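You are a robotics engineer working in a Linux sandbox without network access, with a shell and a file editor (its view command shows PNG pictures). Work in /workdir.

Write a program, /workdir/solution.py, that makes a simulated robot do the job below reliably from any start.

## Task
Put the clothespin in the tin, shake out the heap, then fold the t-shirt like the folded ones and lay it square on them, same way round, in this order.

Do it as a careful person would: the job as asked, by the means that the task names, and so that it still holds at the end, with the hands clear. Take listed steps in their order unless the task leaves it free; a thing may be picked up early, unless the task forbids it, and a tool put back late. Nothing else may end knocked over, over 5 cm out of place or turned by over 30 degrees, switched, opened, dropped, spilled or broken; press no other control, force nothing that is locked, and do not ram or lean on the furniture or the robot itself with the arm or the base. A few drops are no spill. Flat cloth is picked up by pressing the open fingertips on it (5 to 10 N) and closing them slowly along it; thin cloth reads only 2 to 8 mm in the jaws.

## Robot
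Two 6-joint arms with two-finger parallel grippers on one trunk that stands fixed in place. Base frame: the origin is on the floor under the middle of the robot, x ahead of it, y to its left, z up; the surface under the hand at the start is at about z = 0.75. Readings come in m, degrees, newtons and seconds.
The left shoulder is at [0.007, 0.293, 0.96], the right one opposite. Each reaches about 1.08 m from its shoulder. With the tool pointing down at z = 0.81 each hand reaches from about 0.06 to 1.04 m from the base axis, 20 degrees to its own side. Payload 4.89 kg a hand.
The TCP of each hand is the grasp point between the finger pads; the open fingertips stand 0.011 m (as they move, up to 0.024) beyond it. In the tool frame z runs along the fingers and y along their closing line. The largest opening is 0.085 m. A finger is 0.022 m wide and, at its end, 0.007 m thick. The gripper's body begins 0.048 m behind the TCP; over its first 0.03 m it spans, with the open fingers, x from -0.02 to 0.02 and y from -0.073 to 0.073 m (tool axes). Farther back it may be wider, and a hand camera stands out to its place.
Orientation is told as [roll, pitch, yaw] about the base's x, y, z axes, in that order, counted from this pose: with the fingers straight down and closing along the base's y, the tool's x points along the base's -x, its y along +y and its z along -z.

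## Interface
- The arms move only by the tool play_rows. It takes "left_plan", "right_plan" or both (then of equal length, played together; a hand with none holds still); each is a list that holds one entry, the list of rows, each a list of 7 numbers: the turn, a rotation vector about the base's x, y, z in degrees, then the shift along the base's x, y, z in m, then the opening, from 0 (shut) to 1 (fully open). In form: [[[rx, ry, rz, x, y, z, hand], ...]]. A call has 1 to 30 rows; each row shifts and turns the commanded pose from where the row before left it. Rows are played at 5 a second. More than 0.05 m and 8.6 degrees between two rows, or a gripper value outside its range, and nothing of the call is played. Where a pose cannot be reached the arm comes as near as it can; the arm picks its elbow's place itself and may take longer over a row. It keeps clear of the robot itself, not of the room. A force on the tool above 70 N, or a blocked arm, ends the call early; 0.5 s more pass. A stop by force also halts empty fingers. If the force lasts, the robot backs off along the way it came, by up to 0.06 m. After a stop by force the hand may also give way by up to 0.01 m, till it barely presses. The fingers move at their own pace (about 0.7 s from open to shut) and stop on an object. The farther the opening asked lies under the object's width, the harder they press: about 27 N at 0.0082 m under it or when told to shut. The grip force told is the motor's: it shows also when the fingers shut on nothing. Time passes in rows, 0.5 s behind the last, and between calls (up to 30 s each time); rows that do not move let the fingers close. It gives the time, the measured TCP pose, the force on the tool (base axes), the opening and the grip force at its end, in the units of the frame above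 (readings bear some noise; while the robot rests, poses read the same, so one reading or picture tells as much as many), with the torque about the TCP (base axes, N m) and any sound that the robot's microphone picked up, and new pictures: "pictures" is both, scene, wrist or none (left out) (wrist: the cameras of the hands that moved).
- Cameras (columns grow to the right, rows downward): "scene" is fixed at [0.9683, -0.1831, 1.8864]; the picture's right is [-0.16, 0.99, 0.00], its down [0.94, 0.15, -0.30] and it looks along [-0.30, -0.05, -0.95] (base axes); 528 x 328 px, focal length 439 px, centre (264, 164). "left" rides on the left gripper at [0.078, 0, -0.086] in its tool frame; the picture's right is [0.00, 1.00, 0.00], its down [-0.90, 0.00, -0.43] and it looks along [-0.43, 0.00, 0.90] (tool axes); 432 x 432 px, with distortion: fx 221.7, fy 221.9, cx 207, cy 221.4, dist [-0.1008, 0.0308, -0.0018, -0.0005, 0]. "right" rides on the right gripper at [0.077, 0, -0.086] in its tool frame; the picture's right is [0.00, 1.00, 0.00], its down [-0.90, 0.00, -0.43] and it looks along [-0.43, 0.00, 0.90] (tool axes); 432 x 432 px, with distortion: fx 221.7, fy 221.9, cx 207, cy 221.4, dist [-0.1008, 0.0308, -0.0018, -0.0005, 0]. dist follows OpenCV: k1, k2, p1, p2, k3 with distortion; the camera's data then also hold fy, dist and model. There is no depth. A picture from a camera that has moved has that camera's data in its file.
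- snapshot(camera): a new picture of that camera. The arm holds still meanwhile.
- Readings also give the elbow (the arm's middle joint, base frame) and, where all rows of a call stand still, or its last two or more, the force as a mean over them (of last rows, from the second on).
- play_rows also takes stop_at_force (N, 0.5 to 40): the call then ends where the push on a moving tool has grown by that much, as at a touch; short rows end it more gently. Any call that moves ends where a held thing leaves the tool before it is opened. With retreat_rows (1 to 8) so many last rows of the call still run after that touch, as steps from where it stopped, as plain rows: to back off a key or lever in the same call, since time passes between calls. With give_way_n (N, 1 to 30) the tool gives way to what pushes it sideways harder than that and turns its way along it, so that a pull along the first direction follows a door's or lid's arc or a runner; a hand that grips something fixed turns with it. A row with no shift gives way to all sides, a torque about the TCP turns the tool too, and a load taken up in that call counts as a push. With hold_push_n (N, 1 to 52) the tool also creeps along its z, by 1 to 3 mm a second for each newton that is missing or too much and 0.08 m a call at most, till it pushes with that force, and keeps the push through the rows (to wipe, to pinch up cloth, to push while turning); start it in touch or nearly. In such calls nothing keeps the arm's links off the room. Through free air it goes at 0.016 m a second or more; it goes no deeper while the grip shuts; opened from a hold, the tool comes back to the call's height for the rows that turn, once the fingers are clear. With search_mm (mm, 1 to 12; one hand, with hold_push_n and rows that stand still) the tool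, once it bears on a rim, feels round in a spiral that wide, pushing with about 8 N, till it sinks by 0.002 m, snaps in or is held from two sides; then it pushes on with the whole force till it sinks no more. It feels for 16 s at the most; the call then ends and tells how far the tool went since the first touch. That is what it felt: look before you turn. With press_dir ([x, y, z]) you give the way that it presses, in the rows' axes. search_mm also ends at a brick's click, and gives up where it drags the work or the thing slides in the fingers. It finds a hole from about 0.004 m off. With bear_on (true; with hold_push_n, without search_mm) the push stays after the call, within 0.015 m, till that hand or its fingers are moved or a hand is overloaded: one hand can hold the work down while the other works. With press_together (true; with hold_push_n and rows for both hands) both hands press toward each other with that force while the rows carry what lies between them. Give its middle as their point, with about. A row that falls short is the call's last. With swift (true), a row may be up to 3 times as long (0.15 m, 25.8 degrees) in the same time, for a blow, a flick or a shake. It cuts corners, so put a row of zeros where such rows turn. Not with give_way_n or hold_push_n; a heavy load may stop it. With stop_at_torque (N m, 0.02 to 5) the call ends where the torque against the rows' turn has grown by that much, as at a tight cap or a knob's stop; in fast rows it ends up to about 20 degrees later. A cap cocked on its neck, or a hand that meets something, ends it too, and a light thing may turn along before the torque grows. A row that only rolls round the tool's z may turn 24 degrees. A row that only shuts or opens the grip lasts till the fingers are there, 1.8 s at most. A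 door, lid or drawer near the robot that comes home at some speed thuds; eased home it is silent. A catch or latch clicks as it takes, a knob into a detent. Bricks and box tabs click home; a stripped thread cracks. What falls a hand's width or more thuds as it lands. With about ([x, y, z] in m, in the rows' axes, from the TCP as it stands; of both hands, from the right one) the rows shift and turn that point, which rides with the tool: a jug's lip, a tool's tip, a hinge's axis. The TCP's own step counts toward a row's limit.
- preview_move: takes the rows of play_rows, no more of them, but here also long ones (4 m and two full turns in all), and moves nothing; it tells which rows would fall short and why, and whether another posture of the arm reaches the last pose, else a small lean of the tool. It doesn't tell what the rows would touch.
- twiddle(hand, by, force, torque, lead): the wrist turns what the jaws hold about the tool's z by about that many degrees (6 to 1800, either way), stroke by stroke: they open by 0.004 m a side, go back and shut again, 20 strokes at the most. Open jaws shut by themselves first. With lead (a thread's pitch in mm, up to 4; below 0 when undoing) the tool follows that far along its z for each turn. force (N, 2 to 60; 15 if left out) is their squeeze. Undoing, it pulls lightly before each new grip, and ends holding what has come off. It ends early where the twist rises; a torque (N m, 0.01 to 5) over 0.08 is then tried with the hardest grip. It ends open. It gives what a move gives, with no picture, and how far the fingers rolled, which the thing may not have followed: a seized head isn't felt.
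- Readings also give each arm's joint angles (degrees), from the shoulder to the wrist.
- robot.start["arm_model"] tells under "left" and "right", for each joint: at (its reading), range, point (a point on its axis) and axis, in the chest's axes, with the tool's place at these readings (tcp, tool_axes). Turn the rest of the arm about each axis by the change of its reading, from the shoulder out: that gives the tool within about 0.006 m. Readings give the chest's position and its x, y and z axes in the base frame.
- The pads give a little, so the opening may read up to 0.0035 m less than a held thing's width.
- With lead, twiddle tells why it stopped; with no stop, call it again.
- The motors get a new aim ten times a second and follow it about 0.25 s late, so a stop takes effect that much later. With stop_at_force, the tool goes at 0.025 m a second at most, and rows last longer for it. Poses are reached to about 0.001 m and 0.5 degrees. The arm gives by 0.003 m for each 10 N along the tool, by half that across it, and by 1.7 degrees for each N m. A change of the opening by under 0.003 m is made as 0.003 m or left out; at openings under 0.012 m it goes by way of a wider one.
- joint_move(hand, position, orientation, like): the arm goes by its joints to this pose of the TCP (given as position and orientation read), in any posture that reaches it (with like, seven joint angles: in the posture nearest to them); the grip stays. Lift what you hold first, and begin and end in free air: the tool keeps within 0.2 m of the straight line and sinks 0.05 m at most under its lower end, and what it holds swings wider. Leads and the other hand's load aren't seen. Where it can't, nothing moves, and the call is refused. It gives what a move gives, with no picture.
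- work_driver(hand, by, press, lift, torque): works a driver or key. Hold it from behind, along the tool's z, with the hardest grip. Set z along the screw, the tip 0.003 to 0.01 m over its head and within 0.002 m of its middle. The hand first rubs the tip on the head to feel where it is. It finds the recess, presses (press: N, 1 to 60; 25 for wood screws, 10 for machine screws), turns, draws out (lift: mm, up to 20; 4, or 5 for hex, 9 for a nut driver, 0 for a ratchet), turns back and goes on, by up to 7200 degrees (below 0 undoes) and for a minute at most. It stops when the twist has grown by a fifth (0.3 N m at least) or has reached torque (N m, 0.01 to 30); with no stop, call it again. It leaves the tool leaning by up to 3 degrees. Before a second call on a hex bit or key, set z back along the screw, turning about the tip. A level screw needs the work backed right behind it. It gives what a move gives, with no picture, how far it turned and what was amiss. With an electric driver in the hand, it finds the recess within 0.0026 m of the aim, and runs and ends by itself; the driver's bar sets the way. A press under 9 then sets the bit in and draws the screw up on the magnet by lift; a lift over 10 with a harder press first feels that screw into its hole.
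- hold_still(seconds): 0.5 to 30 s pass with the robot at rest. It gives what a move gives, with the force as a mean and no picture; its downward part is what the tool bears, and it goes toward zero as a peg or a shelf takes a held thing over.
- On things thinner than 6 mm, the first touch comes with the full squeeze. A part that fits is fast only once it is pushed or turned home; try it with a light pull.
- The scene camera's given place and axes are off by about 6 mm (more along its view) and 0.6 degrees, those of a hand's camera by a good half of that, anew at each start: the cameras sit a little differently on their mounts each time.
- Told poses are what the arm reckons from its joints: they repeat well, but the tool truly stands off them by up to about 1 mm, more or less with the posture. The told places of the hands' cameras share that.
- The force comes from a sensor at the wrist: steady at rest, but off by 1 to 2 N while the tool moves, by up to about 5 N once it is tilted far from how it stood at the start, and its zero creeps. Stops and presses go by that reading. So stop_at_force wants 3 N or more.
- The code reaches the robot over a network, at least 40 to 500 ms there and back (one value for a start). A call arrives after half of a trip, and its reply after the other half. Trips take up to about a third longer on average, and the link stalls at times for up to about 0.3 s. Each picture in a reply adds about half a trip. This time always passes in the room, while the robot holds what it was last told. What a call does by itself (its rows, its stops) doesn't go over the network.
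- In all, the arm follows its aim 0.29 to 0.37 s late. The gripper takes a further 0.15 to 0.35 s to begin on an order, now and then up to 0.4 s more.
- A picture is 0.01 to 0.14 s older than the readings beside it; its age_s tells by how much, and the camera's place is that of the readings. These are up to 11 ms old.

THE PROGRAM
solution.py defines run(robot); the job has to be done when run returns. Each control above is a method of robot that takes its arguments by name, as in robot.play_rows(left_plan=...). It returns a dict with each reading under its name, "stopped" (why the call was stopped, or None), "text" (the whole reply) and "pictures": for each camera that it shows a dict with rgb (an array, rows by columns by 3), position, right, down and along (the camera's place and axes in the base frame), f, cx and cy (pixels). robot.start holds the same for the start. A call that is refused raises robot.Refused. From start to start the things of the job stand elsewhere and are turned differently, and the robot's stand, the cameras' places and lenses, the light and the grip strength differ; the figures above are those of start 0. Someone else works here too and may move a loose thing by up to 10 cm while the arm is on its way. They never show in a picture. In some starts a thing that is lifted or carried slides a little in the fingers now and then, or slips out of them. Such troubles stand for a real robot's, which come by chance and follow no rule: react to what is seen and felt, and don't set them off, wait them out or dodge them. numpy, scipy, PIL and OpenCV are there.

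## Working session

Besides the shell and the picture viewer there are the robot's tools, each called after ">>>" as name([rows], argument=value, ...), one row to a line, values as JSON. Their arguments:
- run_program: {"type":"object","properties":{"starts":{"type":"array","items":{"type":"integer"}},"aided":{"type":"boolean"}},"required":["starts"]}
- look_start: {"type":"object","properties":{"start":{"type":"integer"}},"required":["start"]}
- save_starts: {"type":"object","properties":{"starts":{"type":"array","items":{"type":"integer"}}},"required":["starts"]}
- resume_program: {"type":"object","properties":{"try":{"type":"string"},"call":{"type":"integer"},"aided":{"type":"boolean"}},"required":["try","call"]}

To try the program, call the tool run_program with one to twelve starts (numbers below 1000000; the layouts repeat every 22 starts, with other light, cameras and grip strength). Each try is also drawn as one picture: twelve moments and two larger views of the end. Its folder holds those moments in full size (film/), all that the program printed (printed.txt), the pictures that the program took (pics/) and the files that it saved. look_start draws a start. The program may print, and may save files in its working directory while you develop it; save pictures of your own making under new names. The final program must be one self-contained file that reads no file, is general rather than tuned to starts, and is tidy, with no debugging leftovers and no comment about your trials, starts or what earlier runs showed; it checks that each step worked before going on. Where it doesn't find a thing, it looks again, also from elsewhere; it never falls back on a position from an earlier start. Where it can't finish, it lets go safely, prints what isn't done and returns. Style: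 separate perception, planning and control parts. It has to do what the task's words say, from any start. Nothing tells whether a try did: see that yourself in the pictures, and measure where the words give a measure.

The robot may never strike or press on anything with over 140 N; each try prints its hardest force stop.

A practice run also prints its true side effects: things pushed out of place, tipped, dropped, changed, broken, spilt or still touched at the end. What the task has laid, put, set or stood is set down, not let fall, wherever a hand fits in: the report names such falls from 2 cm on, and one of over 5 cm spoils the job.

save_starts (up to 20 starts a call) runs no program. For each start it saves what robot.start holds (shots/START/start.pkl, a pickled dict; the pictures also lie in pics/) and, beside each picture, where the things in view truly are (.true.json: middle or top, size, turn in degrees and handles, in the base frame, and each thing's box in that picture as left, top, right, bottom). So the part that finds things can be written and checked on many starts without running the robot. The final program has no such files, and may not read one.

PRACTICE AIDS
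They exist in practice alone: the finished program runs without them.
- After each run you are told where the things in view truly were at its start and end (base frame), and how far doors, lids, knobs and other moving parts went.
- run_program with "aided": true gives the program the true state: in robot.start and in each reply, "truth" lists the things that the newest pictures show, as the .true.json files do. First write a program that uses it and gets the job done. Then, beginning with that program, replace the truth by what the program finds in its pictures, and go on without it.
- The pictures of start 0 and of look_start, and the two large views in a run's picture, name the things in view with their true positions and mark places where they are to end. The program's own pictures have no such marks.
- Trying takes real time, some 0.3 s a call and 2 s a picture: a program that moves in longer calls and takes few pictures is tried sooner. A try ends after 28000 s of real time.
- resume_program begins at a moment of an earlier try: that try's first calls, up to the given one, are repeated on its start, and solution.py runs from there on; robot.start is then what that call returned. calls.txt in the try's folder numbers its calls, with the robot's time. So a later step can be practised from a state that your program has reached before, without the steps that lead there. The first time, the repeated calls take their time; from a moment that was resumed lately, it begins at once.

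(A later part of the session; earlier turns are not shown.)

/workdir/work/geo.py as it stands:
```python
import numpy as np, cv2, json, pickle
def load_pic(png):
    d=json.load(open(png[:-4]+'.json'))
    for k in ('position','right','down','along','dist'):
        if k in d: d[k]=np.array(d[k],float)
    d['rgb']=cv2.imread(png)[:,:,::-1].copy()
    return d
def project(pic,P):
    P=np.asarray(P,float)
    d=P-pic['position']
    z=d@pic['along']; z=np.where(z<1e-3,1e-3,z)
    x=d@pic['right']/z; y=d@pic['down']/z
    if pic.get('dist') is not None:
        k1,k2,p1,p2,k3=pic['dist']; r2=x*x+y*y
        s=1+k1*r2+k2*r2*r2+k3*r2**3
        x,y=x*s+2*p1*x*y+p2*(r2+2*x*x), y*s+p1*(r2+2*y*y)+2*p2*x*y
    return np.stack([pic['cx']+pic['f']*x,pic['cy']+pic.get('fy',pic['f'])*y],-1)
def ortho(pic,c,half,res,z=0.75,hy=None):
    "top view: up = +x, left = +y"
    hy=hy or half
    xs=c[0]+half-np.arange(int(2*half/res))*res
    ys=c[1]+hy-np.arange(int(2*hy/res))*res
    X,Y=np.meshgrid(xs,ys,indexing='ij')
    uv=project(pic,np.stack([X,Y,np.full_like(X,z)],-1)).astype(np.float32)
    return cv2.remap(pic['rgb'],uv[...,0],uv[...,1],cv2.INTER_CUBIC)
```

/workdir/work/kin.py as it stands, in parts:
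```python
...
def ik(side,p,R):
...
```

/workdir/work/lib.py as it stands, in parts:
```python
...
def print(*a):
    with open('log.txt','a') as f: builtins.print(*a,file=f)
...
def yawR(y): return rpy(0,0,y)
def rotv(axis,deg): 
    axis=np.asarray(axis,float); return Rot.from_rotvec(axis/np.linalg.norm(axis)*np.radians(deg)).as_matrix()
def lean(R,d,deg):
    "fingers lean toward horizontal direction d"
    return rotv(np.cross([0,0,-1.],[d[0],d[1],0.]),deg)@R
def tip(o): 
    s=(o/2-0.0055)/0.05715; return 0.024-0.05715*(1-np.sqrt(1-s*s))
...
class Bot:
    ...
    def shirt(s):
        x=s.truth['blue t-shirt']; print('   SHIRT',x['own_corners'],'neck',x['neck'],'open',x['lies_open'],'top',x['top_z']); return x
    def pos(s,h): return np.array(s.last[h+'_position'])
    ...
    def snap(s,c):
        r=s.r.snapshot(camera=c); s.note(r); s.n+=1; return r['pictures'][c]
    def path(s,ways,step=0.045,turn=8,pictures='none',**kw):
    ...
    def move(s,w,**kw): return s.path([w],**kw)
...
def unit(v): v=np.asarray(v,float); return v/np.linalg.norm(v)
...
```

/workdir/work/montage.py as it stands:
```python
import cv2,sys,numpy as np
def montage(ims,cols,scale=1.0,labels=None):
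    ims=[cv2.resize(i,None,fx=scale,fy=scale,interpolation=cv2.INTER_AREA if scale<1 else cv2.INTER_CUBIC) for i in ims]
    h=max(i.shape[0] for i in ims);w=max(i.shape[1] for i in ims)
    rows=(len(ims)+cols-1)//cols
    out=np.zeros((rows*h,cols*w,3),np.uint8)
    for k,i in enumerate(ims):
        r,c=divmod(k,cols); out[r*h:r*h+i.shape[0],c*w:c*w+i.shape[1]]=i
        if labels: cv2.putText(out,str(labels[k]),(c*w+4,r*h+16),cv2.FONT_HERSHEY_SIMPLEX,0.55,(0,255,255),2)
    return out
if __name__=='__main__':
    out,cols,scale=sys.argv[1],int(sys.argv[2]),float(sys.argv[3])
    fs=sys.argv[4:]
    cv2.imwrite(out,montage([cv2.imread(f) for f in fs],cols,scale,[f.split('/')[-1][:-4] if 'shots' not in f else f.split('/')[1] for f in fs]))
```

```bash
cd /workdir; d=$(ls -d runs/* | tail -1); cat $d/log.txt; ls $d/pics/*.png | xargs -n1 basename | tr '\n' ' '
```

```text
Fri Dec 25 15:42:57 2026
#1 49.7 w3 l 5 [0.6387, 0.0666, 0.8506] [-0.1, 0.0, -93.6] [0.3, 0.5, 0.1] 0.0473 
#1 49.7 w3 r 5 [0.6219, -0.2213, 0.8507] [0.3, 0.0, 86.9] [-0.3, 0.1, 0.2] 0.0473 
#2 51.5 w5 l 4 [0.6399, 0.0653, 0.7736] [0.2, 0.0, -93.1] [0.2, 1.3, 6.4] 0.0443 
#2 51.5 w5 r 4 [0.6232, -0.222, 0.7738] [-0.1, -0.1, 86.9] [-0.3, 0.1, 5.6] 0.0443 
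#3 59.5 w43 l 6 [0.6393, 0.0653, 0.7769] [0.0, 0.3, -93.1] [0.1, 0.4, 2.7] 0.0061 
#3 59.5 w43 r 6 [0.6231, -0.2224, 0.7764] [-0.1, -0.1, 86.8] [0.8, 0.4, 3.8] 0.0067 
#4 62.4 w21 l 11 [0.7504, 0.0446, 1.2186] [29.9, -0.2, -90.2] [-1.2, -0.2, -0.6] 0.0036 
#4 62.4 w21 r 11 [0.7494, -0.2444, 1.2187] [-29.8, 0.3, 89.6] [0.3, 0.7, -0.3] 0.0036 
   SHIRT [[0.761, -0.257, 1.196], [0.76, 0.055, 1.2], [0.756, 0.093, 0.875], [0.776, -0.286, 0.895]] neck [0.771, -0.1, 0.812] open 0.16 top 1.216
#5 65.4 w18 l 11 [0.7496, 0.0443, 1.2198] [29.8, 0.2, -89.8] [-1.8, -0.4, -0.8] 0.0036 
#5 65.4 w18 r 11 [0.7505, -0.2441, 1.2203] [-30.3, -0.2, 90.1] [0.1, 0.8, 0.2] 0.0036 
   SHIRT [[0.762, -0.256, 1.198], [0.759, 0.055, 1.201], [0.734, 0.074, 0.874], [0.759, -0.286, 0.897]] neck [0.759, -0.104, 0.812] open 0.15 top 1.218
#6 69.6 w23 l 17 [0.4199, 0.0448, 0.7832] [0.2, 0.0, -90.1] [0.6, 0.0, 0.3] 0.0036 
#6 69.6 w23 r 17 [0.4196, -0.2449, 0.783] [0.0, -0.1, 90.1] [0.7, -0.1, 0.5] 0.0036 
#7 72.5 w8 l 6 [0.4198, 0.0445, 0.8834] [0.2, 0.0, -90.1] [0.1, 0.1, 0.2] 0.0424 
#7 72.5 w8 r 6 [0.4206, -0.2445, 0.8819] [0.1, -0.1, 90.1] [-0.4, -0.1, -0.1] 0.0428 
#8 74.5 w2 l 6 [0.6001, -0.0205, 1.1494] [0.1, 19.7, 0.0] [0.9, 0.7, -0.4] 0.0853 
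#8 74.5 w2 r 6 [0.4991, -0.5498, 1.1004] [0.1, -0.1, 0.0] [0.0, -0.1, 0.0] 0.0848 
   SHIRT [[0.409, -0.257, 0.752], [0.394, 0.054, 0.756], [0.702, 0.116, 0.752], [0.71, -0.306, 0.754]] neck [0.797, -0.096, 0.753] open 0.89 top 0.779
Fri Dec 25 15:45:00 2026
023_left.png 023_right.png 023_scene.png 024_left.png 024_right.png 025_left.png 025_right.png 026_left.png 026_right.png 028_left.png 028_right.png 028_scene.png 029_left.png 029_right.png 029_scene.png 030_left.png 030_right.png 030_scene.png 032_left.png 032_right.png 032_scene.png 
```

```bash
cd /workdir; d=runs/006_start8/pics; python3 work/top.py 2 0.3 0.001 $d/032_left.png $d/032_scene.png;  python3 work/montage.py work/m.png 4 0.7 $d/025_left.png $d/026_left.png $d/029_scene.png $d/032_left.png
```

```text
(no output)
```

View /workdir/work/o.png

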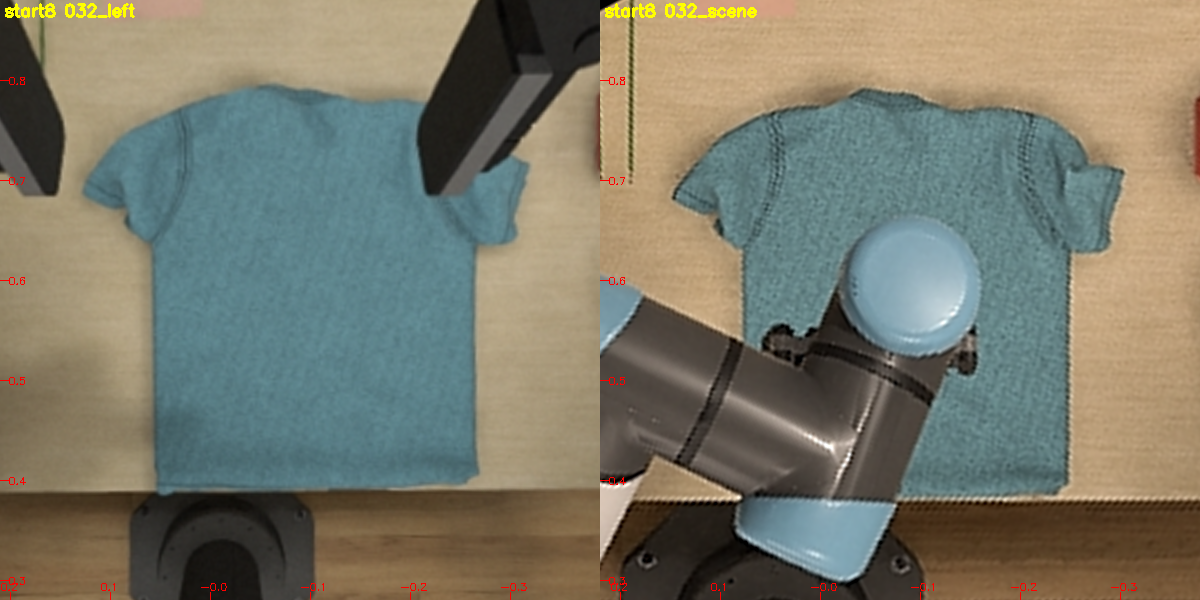

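View /workdir/work/m.png

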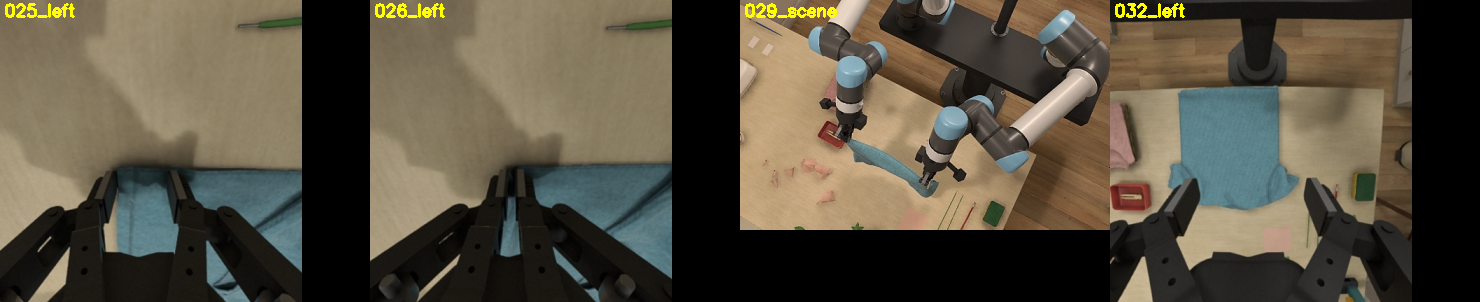

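```bash
cd /workdir; cat >> work/lib.py <<'E'
UP=np.array([0,0,1.])
def at_tip(p,R,o=0.0):
    return np.asarray(p,float)-R[:,2]*tip(o)
def edge_pinch(b,g,o=0.04,n=2,pictures='none',z=TABLE,hover=0.06,press=0.0):
    "g: hand:(point of the inner finger's face, outward direction, R)"
    def P(h,oo,dz):
        p,d,R=g[h]; return at_tip(np.array([p[0],p[1],z+dz])+np.asarray(d)*oo/2,R,oo)
    b.move({h:(P(h,o,hover),g[h][2],o/0.085) for h in g},step=0.12,turn=20)
    b.path([{h:(P(h,o,0.015),) for h in g},{'n':2,**{h:(P(h,o,-press),) for h in g}}],pictures=pictures)
    b.path([{h:(P(h,oo,-press+0.002*(k+1)/n),None,oo/0.085) for h in g} for k,oo in enumerate(np.linspace(o,0,n+1)[1:])],pictures=pictures)
def look(b,x,y,h='left',z=1.12):
    o='right' if h=='left' else 'left'; s=1 if h=='left' else -1
    b.move({h:([x,y,z],lean(yawR(0),[1,0],-10),1),o:([0.5,y-s*0.45,1.05],yawR(0),1)},step=0.12,turn=20); b.snap(h); b.shirt()
E
cat > solution.py <<'E'
import sys; sys.path.insert(0,'/workdir/work')
from lib import *
def side(b,grips,line,d,n,tilt):
    d=np.array(d,float); R=yawR(0)
    edge_pinch(b,{h:(p,d,R) for h,p in grips.items()},n=n,pictures='wrist')
    ways=[]
    for a in (30,60,90,120,150,180):
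        w={}
        for h,p in grips.items():
            r=abs(p[1]-line); t=np.radians(a)
            q=np.array([p[0],line,TABLE+0.004+0.010*a/180])+d*r*np.cos(t)+UP*0.8*r*np.sin(t)
            Rr=lean(R,d,tilt*a/180)
            w[h]=(at_tip(q,Rr),Rr)
        ways.append(w)
    b.path(ways,step=0.025,pictures='wrist')
    b.path([{h:(b.pos(h)-d*0.008+UP*0.004,None,0.3) for h in grips}|{'n':3},{h:(b.pos(h)-d*0.03+UP*0.04,) for h in grips},{h:(b.pos(h)+UP*0.1,) for h in grips}])
def run(robot):
    b=Bot(robot); print(time.ctime())
    b.move({'left':([0.70,0.15,0.95],yawR(0)),'right':([0.42,-0.1,0.95],yawR(0))},step=0.12,turn=20)
    side(b,{'left':[0.70,0.08],'right':[0.425,0.03]},-0.012,[0,1,0],4,35)
    look(b,0.62,-0.1)
    b.move({'right':([0.70,-0.35,0.95],yawR(0)),'left':([0.42,-0.1,0.95],yawR(0))},step=0.12,turn=20)
    side(b,{'right':[0.68,-0.28],'left':[0.425,-0.235]},-0.192,[0,-1,0],1,0)
    look(b,0.62,-0.1)
    print(time.ctime())
E
cat > work/last.sh <<'E'
cd /workdir; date; d=$(ls -d runs/* | tail -1); echo $d; cat $d/log.txt | cut -c1-170; cat $d/printed.txt | tail; ls $d/pics/*.png | xargs -n1 basename | tr '\n' ' '
E
```

```text
(no output)
```

>>> resume_program(try="runs/006_start8", call=25, aided=true)

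```text
start 8: the program ran to its end; ended at 106 s after 16 calls; force stops 0; side effects: none; picture: runs/007_start8/film.png
truly, at the start (base frame, m): clothespin middle [0.524, -0.11, 0.758], turned 43.0 degrees; peg tin top [0.754, -0.453, 0.754], turned -90.0 degrees; blue t-shirt middle [0.508, 0.245, 0.782], its own corners (two of the hem, then the upper outer ends) [[0.511, 0.166, 0.751], [0.504, 0.238, 0.751], [0.607, 0.293, 0.751], [0.43, 0.191, 0.751]], the middle of its top edge [0.532, 0.328, 0.755], 21% lying open; sponge middle [0.72, 0.35, 0.766]; tin middle [0.754, -0.453, 0.767], turned -90.0 degrees; pencil middle [0.8, 0.26, 0.754], turned -2.0 degrees; folded t-shirt middle [0.552, -0.513, 0.781], turned -83.0 degrees; rose stem middle [0.83, 0.17, 0.752], turned 0.0 degrees; rose stem middle [0.83, 0.205, 0.752], turned 2.0 degrees; folded t-shirt middle [0.554, -0.517, 0.76], turned -85.0 degrees; wide three-petal cone middle [0.932, -0.404, 0.768], its own corners [[0.897, -0.37, 0.766], [0.904, -0.443, 0.759], [0.923, -0.443, 0.78], [0.958, -0.398, 0.753]], 49% lying open; paper offcut middle [0.851, 0.333, 0.75], its own corners [[0.831, 0.34, 0.75], [0.847, 0.303, 0.75], [0.85, 0.302, 0.75], [0.87, 0.358, 0.75]], 100% lying open
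truly, at the end (base frame, m): clothespin middle [0.754, -0.453, 0.762], turned 90.0 degrees; peg tin top [0.754, -0.453, 0.754], turned -90.0 degrees; blue t-shirt middle [0.607, -0.104, 0.759], its own corners (two of the hem, then the upper outer ends) [[0.395, -0.152, 0.776], [0.387, -0.066, 0.77], [0.694, -0.115, 0.76], [0.714, -0.084, 0.782]], the middle of its top edge [0.799, -0.098, 0.753], 49% lying open; folded t-shirt middle [0.552, -0.513, 0.781], turned -83.0 degrees; folded t-shirt middle [0.554, -0.517, 0.76], turned -85.0 degrees; tin middle [0.754, -0.453, 0.767], turned -90.0 degrees
```

```bash
bash /workdir/work/last.sh; cat /workdir/runs/006_start8/calls.txt | tail -3
```

```text
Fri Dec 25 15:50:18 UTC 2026
runs/007_start8
Fri Dec 25 15:48:22 2026
#1 77.2 w1 l 5 [0.7, 0.1505, 0.95] [-0.2, 0.1, 0.0] [0.5, 0.2, -0.2] 0.0853 
#1 77.2 w1 r 5 [0.4203, -0.101, 0.9512] [0.1, 0.1, 0.0] [0.0, -0.1, 0.1] 0.0848 
#2 78.8 w1 l 2 [0.6997, 0.1001, 0.8323] [0.1, -0.1, 0.1] [-0.7, 0.7, -0.3] 0.0403 
#2 78.8 w1 r 2 [0.4248, 0.0505, 0.8314] [-0.1, 0.0, -0.1] [0.3, -0.3, 0.5] 0.0399 
#3 80.4 w5 l 4 [0.7006, 0.0993, 0.7756] [-0.2, -0.1, 0.0] [-1.4, 0.1, 8.1] 0.0412 
#3 80.4 w5 r 4 [0.4252, 0.0496, 0.7745] [-0.2, -0.1, -0.2] [-0.5, 0.0, 5.6] 0.0403 
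#4 83.5 w15 l 4 [0.7003, 0.0796, 0.7774] [-0.2, -0.3, 0.0] [-0.3, -0.6, 10.7] 0.0036 
#4 83.5 w15 r 4 [0.4256, 0.0319, 0.7762] [0.0, -0.4, -0.2] [0.1, 2.1, 6.8] 0.0027 
   !! left [ 0.7        -0.11761368  0.78344235] stretch 0.832 [ 38.  86.   0.  62. 117.  44.]
#5 87.5 w23 l 12 [0.698, -0.1082, 0.7965] [32.1, 0.2, 0.2] [-0.8, 0.2, 1.3] 0.0036 
#5 87.5 w23 r 12 [0.4238, -0.0687, 0.7805] [34.7, 0.1, 0.4] [-0.8, 0.8, 0.6] 0.0027 
      > left hand out of reach, approached as far as the arm can: row 12 (row 12: joint 3 at its end (1 is at the shoulder); short by 0.02 m and 3.0 degrees)
   !! left [ 0.698  -0.1162  0.8005] stretch 0.824 [ 38.  84.   0.  63. 115.  43.]
   !! left [ 0.698  -0.1382  0.8365] stretch 0.844 [ 39.  82.   0.  60. 114.  44.]
   !! left [ 0.698  -0.1082  0.8965] stretch 0.833 [ 37.  78.   0.  57. 115.  42.]
#6 88.9 w5 l 6 [0.6963, -0.1118, 0.7986] [31.9, -0.1, 0.1] [-0.1, -0.7, 0.6] 0.0256 
#6 88.9 w5 r 6 [0.4242, -0.0764, 0.7843] [34.7, 0.1, 0.4] [-0.9, 1.3, 0.3] 0.0256 
      > left hand out of reach, approached as far as the arm can: row 3 (row 3: joint 3 at its end (1 is at the shoulder); short by 0.005 m and 0.0 degrees)
#7 90.9 w6 l 5 [0.6189, -0.1003, 1.1204] [0.0, 9.8, -0.1] [0.0, 0.5, -0.2] 0.0848 
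#7 90.9 w6 r 5 [0.4995, -0.5503, 1.0502] [0.6, 0.0, -0.2] [0.0, 0.1, 0.2] 0.0853 
   SHIRT [[0.409, -0.256, 0.752], [0.387, -0.066, 0.77], [0.694, -0.112, 0.765], [0.709, -0.306, 0.755]] neck [0.799, -0.098, 0.753] open 0.69 top 0.79
#9 93.3 w1 l 3 [0.421, -0.1009, 0.9494] [-0.1, -0.1, 0.0] [0.1, 0.2, 0.9] 0.0848 
#9 93.3 w1 r 3 [0.7005, -0.3506, 0.9502] [-0.2, 0.2, -0.2] [-0.2, 0.0, 0.3] 0.0853 
#10 95.8 w2 l 2 [0.4252, -0.2549, 0.8321] [0.0, 0.0, 0.0] [-0.6, 0.1, 0.2] 0.0403 
#10 95.8 w2 r 2 [0.6798, -0.2992, 0.832] [-0.2, 0.0, 0.3] [-0.1, 0.0, 0.2] 0.0397 
#11 97.1 w4 l 3 [0.425, -0.2542, 0.7746] [0.2, 0.1, 0.0] [-0.1, 0.7, 4.5] 0.0407 
#11 97.1 w4 r 3 [0.6808, -0.2999, 0.7747] [0.0, -0.1, 0.4] [-0.8, -0.1, 5.7] 0.0399 
#12 98.7 w8 l 1 [0.4246, -0.2358, 0.7764] [0.2, 0.0, 0.0] [-0.3, 0.7, 6.8] 0.0032 
#12 98.7 w8 r 1 [0.6796, -0.2796, 0.7763] [0.0, -0.4, 0.4] [0.2, 1.5, 7.6] 0.0048 
#13 101.9 w17 l 12 [0.425, -0.1481, 0.7846] [0.2, 0.0, 0.0] [-0.5, 0.9, 0.5] 0.0027 
#13 101.9 w17 r 12 [0.6799, -0.1044, 0.7851] [-0.2, 0.0, -0.1] [-0.2, -0.4, 2.3] 0.004 
#14 103.9 w8 l 6 [0.4252, -0.1484, 0.8846] [-0.2, 0.3, 0.0] [-0.7, 0.7, -0.3] 0.026 
#14 103.9 w8 r 6 [0.6794, -0.1052, 0.8846] [-0.2, 0.2, -0.1] [0.0, -0.4, 0.2] 0.0252 
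#15 105.8 w1 l 5 [0.6198, -0.0995, 1.1204] [0.2, 10.0, 0.1] [-0.4, 0.1, 0.4] 0.0853 
#15 105.8 w1 r 5 [0.5006, -0.5492, 1.0499] [-0.1, 0.1, 0.0] [0.0, 0.2, 0.5] 0.0853 
   SHIRT [[0.395, -0.152, 0.776], [0.387, -0.066, 0.77], [0.694, -0.115, 0.76], [0.714, -0.084, 0.782]] neck [0.799, -0.098, 0.753] open 0.49 top 0.79
Fri Dec 25 15:50:02 2026
037_left.png 037_right.png 037_scene.png 040_left.png 040_right.png 042_left.png 042_right.png 043_left.png 043_right.png 047_left.png 051_left.png 051_right.png 052_left.png 052_right.png 054_left.png 054_right.png 058_left.png 23 69.6 s play_rows
24 72.5 s play_rows
25 74.5 s play_rows
```

```bash
cd /workdir; d=runs/007_start8/pics; python3 work/top.py 2 0.26 0.001 $d/047_left.png $d/058_left.png;  python3 work/montage.py work/m.png 4 0.8 $d/042_left.png $d/042_right.png $d/043_left.png $d/043_right.png $d/052_left.png $d/052_right.png $d/054_left.png $d/054_right.png
```

```text
(no output)
```

View /workdir/work/o.png

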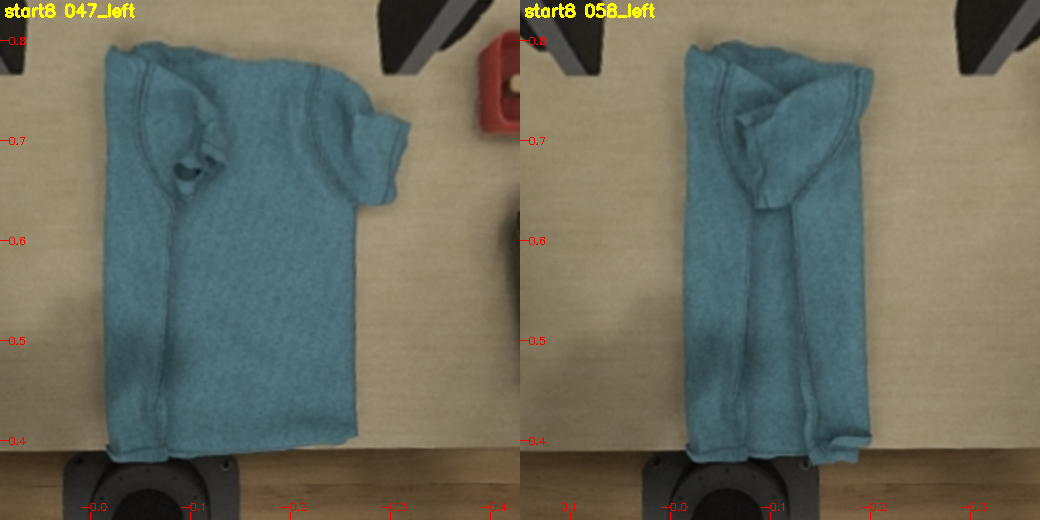

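View /workdir/work/m.png

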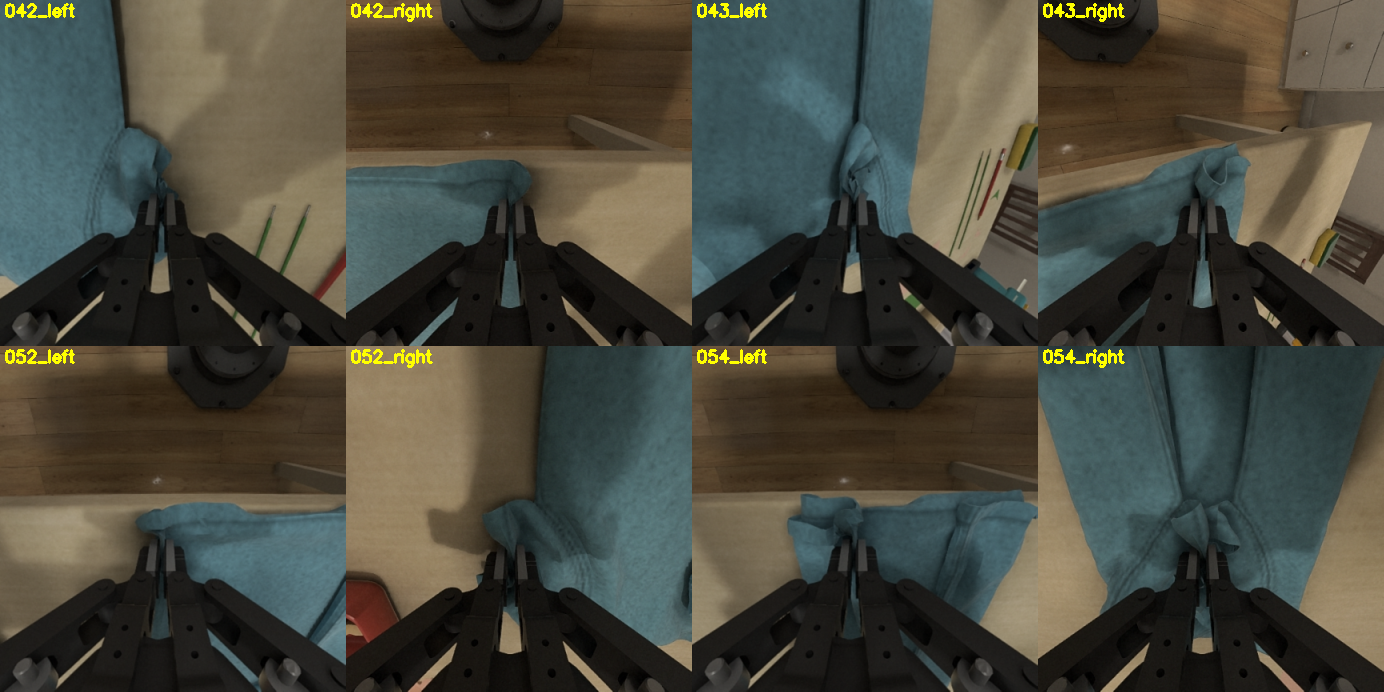

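```bash
cd /workdir; cat > solution.py <<'E'
import sys; sys.path.insert(0,'/workdir/work')
from lib import *
def run(robot):
    b=Bot(robot); print(time.ctime())
    d=np.array([1.,0,0])
    Rs={'left':lean(yawR(-90),[0,-1],15),'right':lean(yawR(90),[0,1],15)}
    grips={'left':[0.76,-0.04],'right':[0.745,-0.17]}
    b.move({'left':([0.76,0.05,0.92],Rs['left']),'right':([0.75,-0.25,0.92],Rs['right'])},step=0.12,turn=20)
    edge_pinch(b,{h:(p,d,Rs[h]) for h,p in grips.items()},o=0.045,n=2,pictures='wrist',z=TABLE+0.002)
    line=0.585; ways=[]
    for a in (30,60,90,120,150,180):
        w={}
        for h,p in grips.items():
            r=abs(p[0]-line); t=np.radians(a)
            q=np.array([line,p[1],TABLE+0.004+0.022*a/180])+d*r*np.cos(t)+UP*0.8*r*np.sin(t)
            Rr=lean(Rs[h],d,30*a/180)
            w[h]=(at_tip(q,Rr),Rr)
        ways.append(w)
    b.path(ways,step=0.035,pictures='wrist')
    b.path([{h:(b.pos(h)-d*0.008+UP*0.004,None,0.35) for h in grips}|{'n':3},{h:(b.pos(h)-d*0.03+UP*0.04,) for h in grips},{h:(b.pos(h)+UP*0.1,) for h in grips}])
    look(b,0.55,-0.1,z=1.03)
    print(time.ctime())
E
```

```text
(no output)
```

>>> resume_program(try="runs/007_start8", call=41, aided=true)

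```text
start 8: the program ran to its end; ended at 122 s after 8 calls; force stops 0; side effects: none; picture: runs/008_start8/film.png
truly, at the start (base frame, m): clothespin middle [0.524, -0.11, 0.758], turned 43.0 degrees; peg tin top [0.754, -0.453, 0.754], turned -90.0 degrees; blue t-shirt middle [0.508, 0.245, 0.782], its own corners (two of the hem, then the upper outer ends) [[0.511, 0.166, 0.751], [0.504, 0.238, 0.751], [0.607, 0.293, 0.751], [0.43, 0.191, 0.751]], the middle of its top edge [0.532, 0.328, 0.755], 21% lying open; sponge middle [0.72, 0.35, 0.766]; tin middle [0.754, -0.453, 0.767], turned -90.0 degrees; pencil middle [0.8, 0.26, 0.754], turned -2.0 degrees; folded t-shirt middle [0.552, -0.513, 0.781], turned -83.0 degrees; rose stem middle [0.83, 0.17, 0.752], turned 0.0 degrees; rose stem middle [0.83, 0.205, 0.752], turned 2.0 degrees; folded t-shirt middle [0.554, -0.517, 0.76], turned -85.0 degrees; wide three-petal cone middle [0.932, -0.404, 0.768], its own corners [[0.897, -0.37, 0.766], [0.904, -0.443, 0.759], [0.923, -0.443, 0.78], [0.958, -0.398, 0.753]], 49% lying open; paper offcut middle [0.851, 0.333, 0.75], its own corners [[0.831, 0.34, 0.75], [0.847, 0.303, 0.75], [0.85, 0.302, 0.75], [0.87, 0.358, 0.75]], 100% lying open
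truly, at the end (base frame, m): clothespin middle [0.754, -0.453, 0.762], turned 90.0 degrees; peg tin top [0.754, -0.453, 0.754], turned -90.0 degrees; blue t-shirt middle [0.474, -0.107, 0.764], its own corners (two of the hem, then the upper outer ends) [[0.386, -0.142, 0.774], [0.383, -0.063, 0.761], [0.462, -0.113, 0.772], [0.454, -0.145, 0.761]], the middle of its top edge [0.38, -0.097, 0.785], 26% lying open; folded t-shirt middle [0.552, -0.513, 0.781], turned -83.0 degrees; folded t-shirt middle [0.554, -0.517, 0.76], turned -85.0 degrees; tin middle [0.754, -0.453, 0.767], turned -90.0 degrees
```

```bash
bash /workdir/work/last.sh; cd /workdir; d=$(ls -d runs/* | tail -1)/pics; python3 work/top.py 1 0.17 0.0008 $(ls $d/*left.png | tail -1);  python3 work/montage.py work/m.png 3 0.9 $(ls $d/*.png | tail -5) work/o.png
```

```text
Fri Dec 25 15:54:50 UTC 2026
runs/008_start8
Fri Dec 25 15:53:24 2026
#1 107.9 w1 l 5 [0.7609, 0.0495, 0.9202] [-0.1, -15.3, -90.3] [-0.3, 1.3, -0.6] 0.0853 
#1 107.9 w1 r 5 [0.7491, -0.2509, 0.9197] [0.2, -14.9, 90.0] [-0.3, -0.1, 0.5] 0.0853 
#2 109.6 w1 l 2 [0.7827, -0.0342, 0.8317] [-0.3, -14.9, -89.7] [-0.2, 0.2, -0.2] 0.0451 
#2 109.6 w1 r 2 [0.7679, -0.1753, 0.8327] [-0.1, -15.1, 90.1] [0.0, 0.2, 0.4] 0.0451 
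#3 111.0 w6 l 4 [0.7825, -0.0345, 0.7771] [-0.3, -14.9, -89.7] [-0.5, 1.1, 6.4] 0.0456 
#3 111.0 w6 r 4 [0.7685, -0.1749, 0.7776] [0.1, -15.1, 90.0] [-1.7, 0.6, 11.2] 0.0464 
#4 113.0 w12 l 2 [0.7597, -0.0335, 0.7795] [0.2, -15.1, -89.7] [-2.3, 1.7, 12.2] 0.0053 
#4 113.0 w12 r 2 [0.7452, -0.1764, 0.7798] [-0.3, -15.0, 90.0] [-1.0, -0.5, 16.1] 0.0057 
#5 117.5 w30 l 18 [0.3983, -0.0337, 0.7898] [30.4, -12.7, -97.2] [-0.7, 0.2, 0.6] 0.0048 
#5 117.5 w30 r 18 [0.4127, -0.1761, 0.7892] [-30.6, -12.9, 97.7] [0.0, 0.6, 2.6] 0.0053 
#6 119.4 w10 l 6 [0.3989, -0.0336, 0.8897] [30.7, -12.5, -97.3] [-1.6, 0.7, -0.5] 0.0296 
#6 119.4 w10 r 6 [0.4124, -0.1757, 0.8881] [-30.5, -13.0, 97.7] [-0.3, 0.8, 0.4] 0.03 
#7 121.9 w5 l 6 [0.549, -0.101, 1.0297] [-0.1, 9.6, 0.0] [0.8, 0.0, -0.2] 0.0853 
#7 121.9 w5 r 6 [0.5003, -0.5505, 1.0505] [-0.3, 0.0, -0.1] [-0.1, 0.1, 0.4] 0.0853 
   SHIRT [[0.386, -0.142, 0.774], [0.383, -0.063, 0.761], [0.462, -0.113, 0.772], [0.454, -0.145, 0.761]] neck [0.38, -0.097, 0.785] open 0.26 top 0.799
Fri Dec 25 15:54:31 2026
060_left.png 064_left.png 064_right.png 065_left.png 065_right.png 066_left.png 066_right.png 070_left.png 
```

View /workdir/work/m.png

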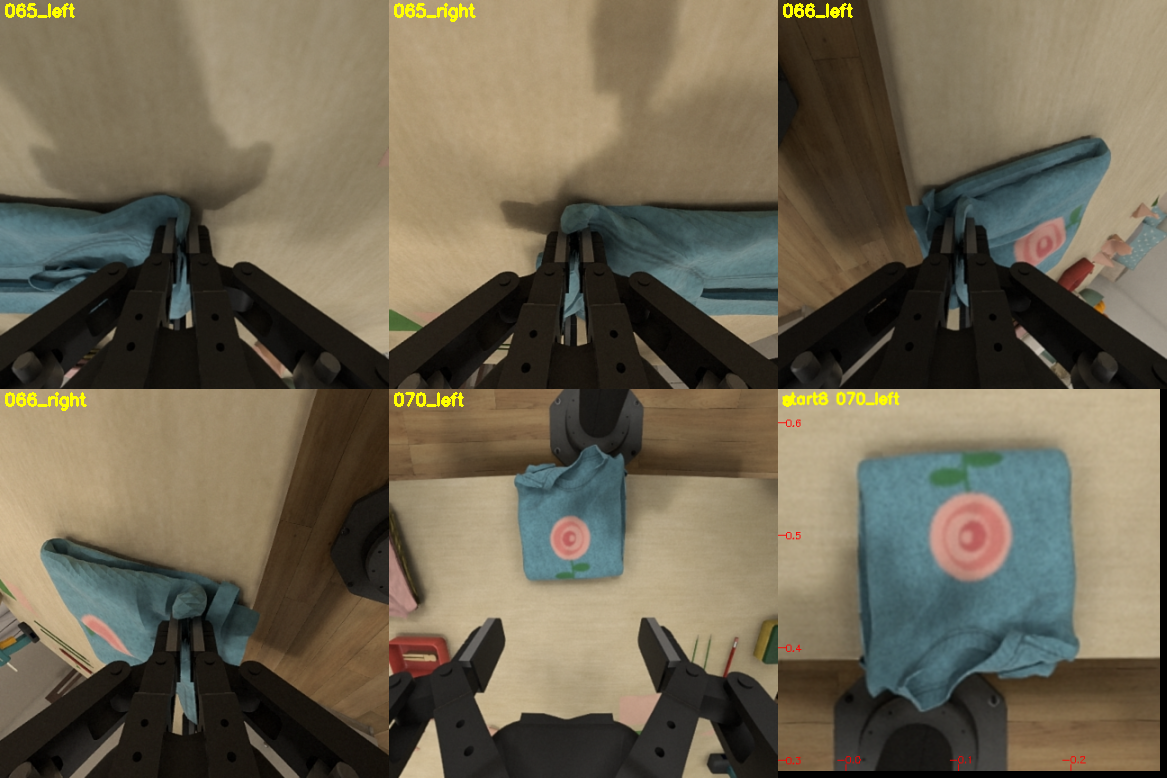

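```bash
cd /workdir; cat >> work/lib.py <<'E'
def aim(cam,target,roll_up=(0,0,1)):
    "TCP pose whose camera sits at cam and looks at target, the gripper below the camera in the picture"
    al=unit(np.array(target,float)-cam); dn=unit(-np.array(roll_up,float)+al*(al@np.array(roll_up,float))); rt=np.cross(dn,al)
    C=np.array([[0,1,0],[-0.9022,0,-0.4312],[-0.4312,0,0.9022]]).T
    R=np.stack([rt,dn,al],1)@C.T
    return np.array(cam)-R@[0.078,0,-0.086],R
E
cat > solution.py <<'E'
import sys; sys.path.insert(0,'/workdir/work')
from lib import *
def run(robot):
    b=Bot(robot); print(time.ctime())
    d=np.array([1.,0,0]); R=yawR(-90)
    b.move({'left':([0.45,0.3,1.0],yawR(-90)),'right':([0.55,-0.2,0.95],R)},step=0.12,turn=20)
    edge_pinch(b,{'right':([0.535,-0.103],d,R)},o=0.06,n=3,pictures='wrist',z=TABLE+0.002,hover=0.08)
    p,Rl=aim(np.array([0.30,0.15,1.0]),[0.5,-0.1,0.86])
    print(ik('left',p,Rl))
    b.path([{'right':([0.52,-0.103,0.83],)},{'right':([0.47,-0.103,0.90],)}],step=0.03)
    b.move({'left':(p,Rl)},step=0.12,turn=20,pictures='wrist')
    b.path([{'right':([0.44,-0.103,1.06],)}],step=0.03); b.snap('left'); b.shirt()
    c=np.array([0.552,-0.513,0]); a=7; u=rotv(UP,a)@[1,0,0]; R=yawR(90+a)
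    b.path([{'right':([0.55,-0.3,1.06],yawR(0))},{'right':(c+u*0.14+UP*1.04,R)}],pictures='both')
    W=lambda s,z,t:{'right':(at_tip(c+u*s+UP*z,lean(R,u,t)),lean(R,u,t))}
    b.path([W(0.135,0.985,0),W(0.06,0.93,10),W(-0.03,0.85,25),W(-0.075,0.812,35)],step=0.025,pictures='both')
    b.path([{'right':(b.pos('right')-u*0.01+UP*0.006,None,0.55),'n':3},{'right':(b.pos('right')-u*0.05+UP*0.04,)},{'right':(b.pos('right')+UP*0.12,)}])
    b.move({'right':([0.6,-0.513,1.03],lean(yawR(0),[1,0],-10),1)},step=0.12,turn=20,pictures='both'); b.shirt()
    print(time.ctime())
E
```

```text
(no output)
```

>>> resume_program(try="runs/008_start8", call=49, aided=true)

```text
start 8: the program ran to its end; ended at 151 s after 12 calls; force stops 0; side effects: none; picture: runs/009_start8/film.png
truly, at the start (base frame, m): clothespin middle [0.524, -0.11, 0.758], turned 43.0 degrees; peg tin top [0.754, -0.453, 0.754], turned -90.0 degrees; blue t-shirt middle [0.508, 0.245, 0.782], its own corners (two of the hem, then the upper outer ends) [[0.511, 0.166, 0.751], [0.504, 0.238, 0.751], [0.607, 0.293, 0.751], [0.43, 0.191, 0.751]], the middle of its top edge [0.532, 0.328, 0.755], 21% lying open; sponge middle [0.72, 0.35, 0.766]; tin middle [0.754, -0.453, 0.767], turned -90.0 degrees; pencil middle [0.8, 0.26, 0.754], turned -2.0 degrees; folded t-shirt middle [0.552, -0.513, 0.781], turned -83.0 degrees; rose stem middle [0.83, 0.17, 0.752], turned 0.0 degrees; rose stem middle [0.83, 0.205, 0.752], turned 2.0 degrees; folded t-shirt middle [0.554, -0.517, 0.76], turned -85.0 degrees; wide three-petal cone middle [0.932, -0.404, 0.768], its own corners [[0.897, -0.37, 0.766], [0.904, -0.443, 0.759], [0.923, -0.443, 0.78], [0.958, -0.398, 0.753]], 49% lying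 open; paper offcut middle [0.851, 0.333, 0.75], its own corners [[0.831, 0.34, 0.75], [0.847, 0.303, 0.75], [0.85, 0.302, 0.75], [0.87, 0.358, 0.75]], 100% lying open
truly, at the end (base frame, m): clothespin middle [0.754, -0.453, 0.762], turned 90.0 degrees; peg tin top [0.754, -0.453, 0.754], turned -90.0 degrees; blue t-shirt middle [0.553, -0.512, 0.808], its own corners (two of the hem, then the upper outer ends) [[0.646, -0.476, 0.802], [0.642, -0.528, 0.812], [0.566, -0.505, 0.821], [0.573, -0.472, 0.803]], the middle of its top edge [0.656, -0.515, 0.805], 25% lying open; folded t-shirt middle [0.552, -0.513, 0.781], turned -83.0 degrees; folded t-shirt middle [0.554, -0.517, 0.76], turned -85.0 degrees; tin middle [0.754, -0.453, 0.767], turned -90.0 degrees; sponge middle [0.72, 0.35, 0.766]; narrow three-petal cone middle [0.929, -0.486, 0.777], its own corners [[0.903, -0.457, 0.752], [0.917, -0.524, 0.752], [0.954, -0.514, 0.752], [0.959, -0.459, 0.751]], 67% lying open; wide three-petal cone middle [0.932, -0.404, 0.768], its own corners [[0.897, -0.37, 0.766], [0.904, -0.443, 0.759], [0.923, -0.443, 0.78], [0.958, -0.398, 0.753]], 49% lying open
```

```bash
bash /workdir/work/last.sh; cd /workdir; d=$(ls -d runs/* | tail -1)/pics; python3 work/montage.py work/m.png 4 0.85 $(ls $d/*.png | tail -11 | grep -v xx)
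```

```text
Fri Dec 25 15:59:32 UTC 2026
runs/009_start8
Fri Dec 25 15:56:56 2026
#1 124.6 w2 l 5 [0.4506, 0.2998, 0.9998] [-0.1, 0.1, -89.9] [0.2, 0.3, 0.0] 0.0853 
#1 124.6 w2 r 5 [0.5505, -0.2009, 0.9508] [-0.2, 0.0, -90.0] [0.1, 0.2, 0.3] 0.0853 
#2 125.7 w1 r 2 [0.5646, -0.103, 0.8498] [0.3, -0.4, -90.0] [0.1, 0.0, 0.5] 0.0605 
#3 127.3 w6 r 4 [0.5655, -0.1028, 0.7726] [0.2, -0.1, -90.0] [-0.3, -0.3, 5.6] 0.0609 
#4 129.6 w13 r 3 [0.5357, -0.1026, 0.7782] [0.4, 0.0, -90.0] [1.3, -0.2, 6.9] 0.0048 
(array([   6.06919055,   64.69474239,  149.48640435,  306.91687727,
         44.76460441, -178.05688303]), np.float64(0.21735842219551954), array([0.20878979, 0.26942456, 0.81720883]))
#5 132.2 w15 r 5 [0.4687, -0.1027, 0.8971] [0.2, -0.1, -90.0] [0.1, -0.1, -0.5] 0.0048 
   !! left [0.35532825 0.08083969 0.92493826] stretch 0.217 [   6.   65.  149.  307.   45. -178.]
#6 134.9 w14 l 8 [0.3933, 0.1695, 0.9551] [50.4, 47.2, -136.8] [-1.8, -0.6, -1.3] 0.0853 
      > left hand out of reach, approached as far as the arm can: row 5 (row 5: the arm would meet the robot's body; short by 0.006 m and 4.0 degrees)
#7 136.8 w10 r 6 [0.4406, -0.1031, 1.0604] [0.1, -0.1, -90.0] [0.1, 0.2, -0.7] 0.0048 
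   SHIRT [[0.422, -0.116, 0.866], [0.415, -0.072, 0.872], [0.415, -0.106, 0.955], [0.434, -0.133, 0.94]] neck [0.408, -0.086, 0.862] open 0.11 top 1.062
#9 142.6 w34 r 25 [0.6901, -0.4969, 1.0413] [0.1, 0.3, 97.1] [0.3, 0.2, -0.3] 0.0044 
#10 146.3 w26 r 15 [0.4635, -0.5232, 0.8311] [-34.9, -0.2, 97.1] [0.8, 0.9, 0.3] 0.0044 
#11 148.1 w9 r 8 [0.4281, -0.527, 0.8587] [-34.9, -0.3, 97.1] [0.3, 1.3, -0.7] 0.0464 
      > right hand out of reach, approached as far as the arm can: row 5 (row 5: the arm would meet the robot's body; short by 0.02 m and 0.0 degrees)
#12 150.9 w3 r 6 [0.5997, -0.5136, 1.0292] [-0.1, 9.9, 0.1] [0.0, -0.1, -0.1] 0.0853 
   SHIRT [[0.646, -0.476, 0.802], [0.642, -0.528, 0.812], [0.566, -0.505, 0.821], [0.573, -0.472, 0.803]] neck [0.656, -0.515, 0.805] open 0.25 top 0.833
Fri Dec 25 15:59:10 2026
072_left.png 075_right.png 077_right.png 079_left.png 082_left.png 083_right.png 083_scene.png 084_right.png 084_scene.png 086_right.png 086_scene.png 
```

View /workdir/work/m.png

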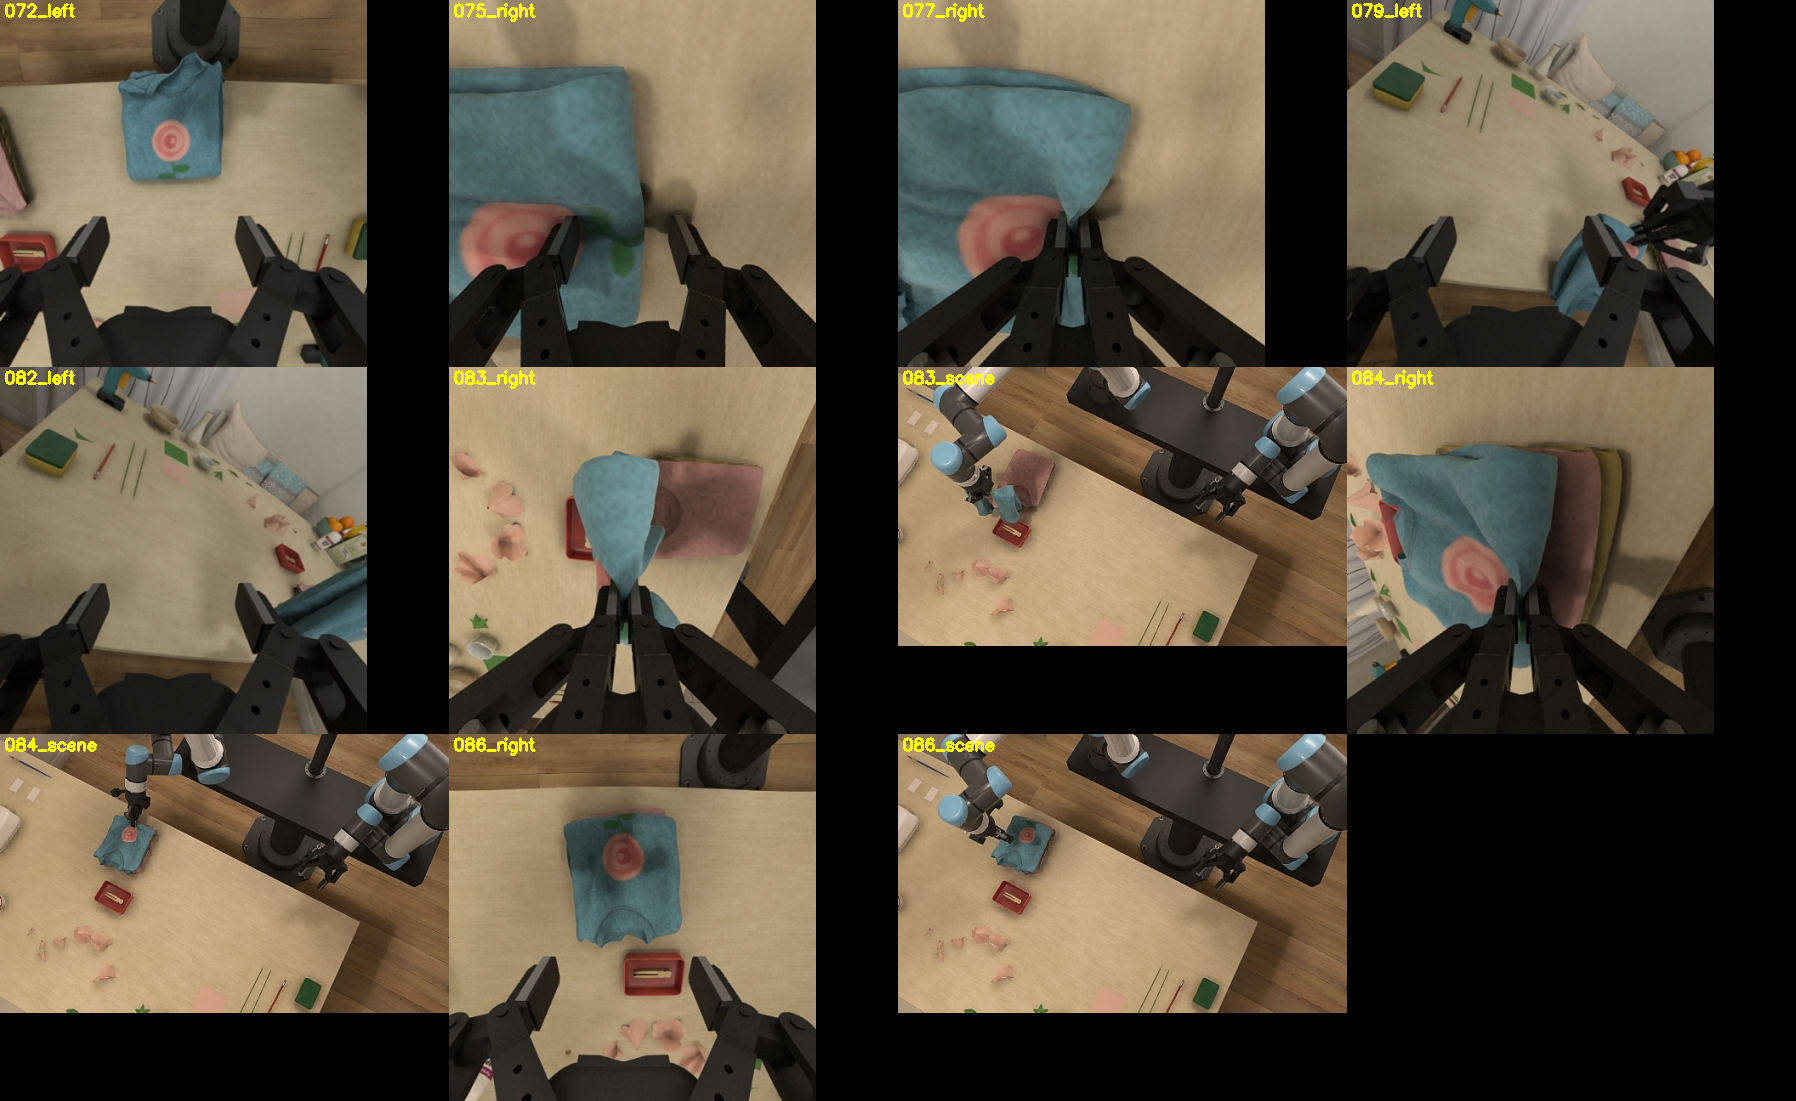

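```bash
cd /workdir; cat > work/t1.py <<'E'
import sys; sys.path.insert(0,'work')
from geo import *; from montage import montage
c=[0.552,-0.513]; ims=[]
for f in ['086_right','086_scene']:
    im=ortho(load_pic(f'runs/009_start8/pics/{f}.png'),c,0.17,0.0007,0.812)[:,:,::-1].copy()
    r=cv2.boxPoints(((0.17/.0007,0.17/.0007),(0.189/.0007,0.229/.0007),-7)).astype(np.int32)
    cv2.polylines(im,[r],True,(0,255,255),1); ims.append(im)
ims.append(cv2.resize(cv2.imread('runs/009_start8/film.png')[600:,640:],None,fx=.9,fy=.9))
cv2.imwrite('work/o.png',montage(ims,3))
E
python3 work/t1.py
```

```text
(no output)
```

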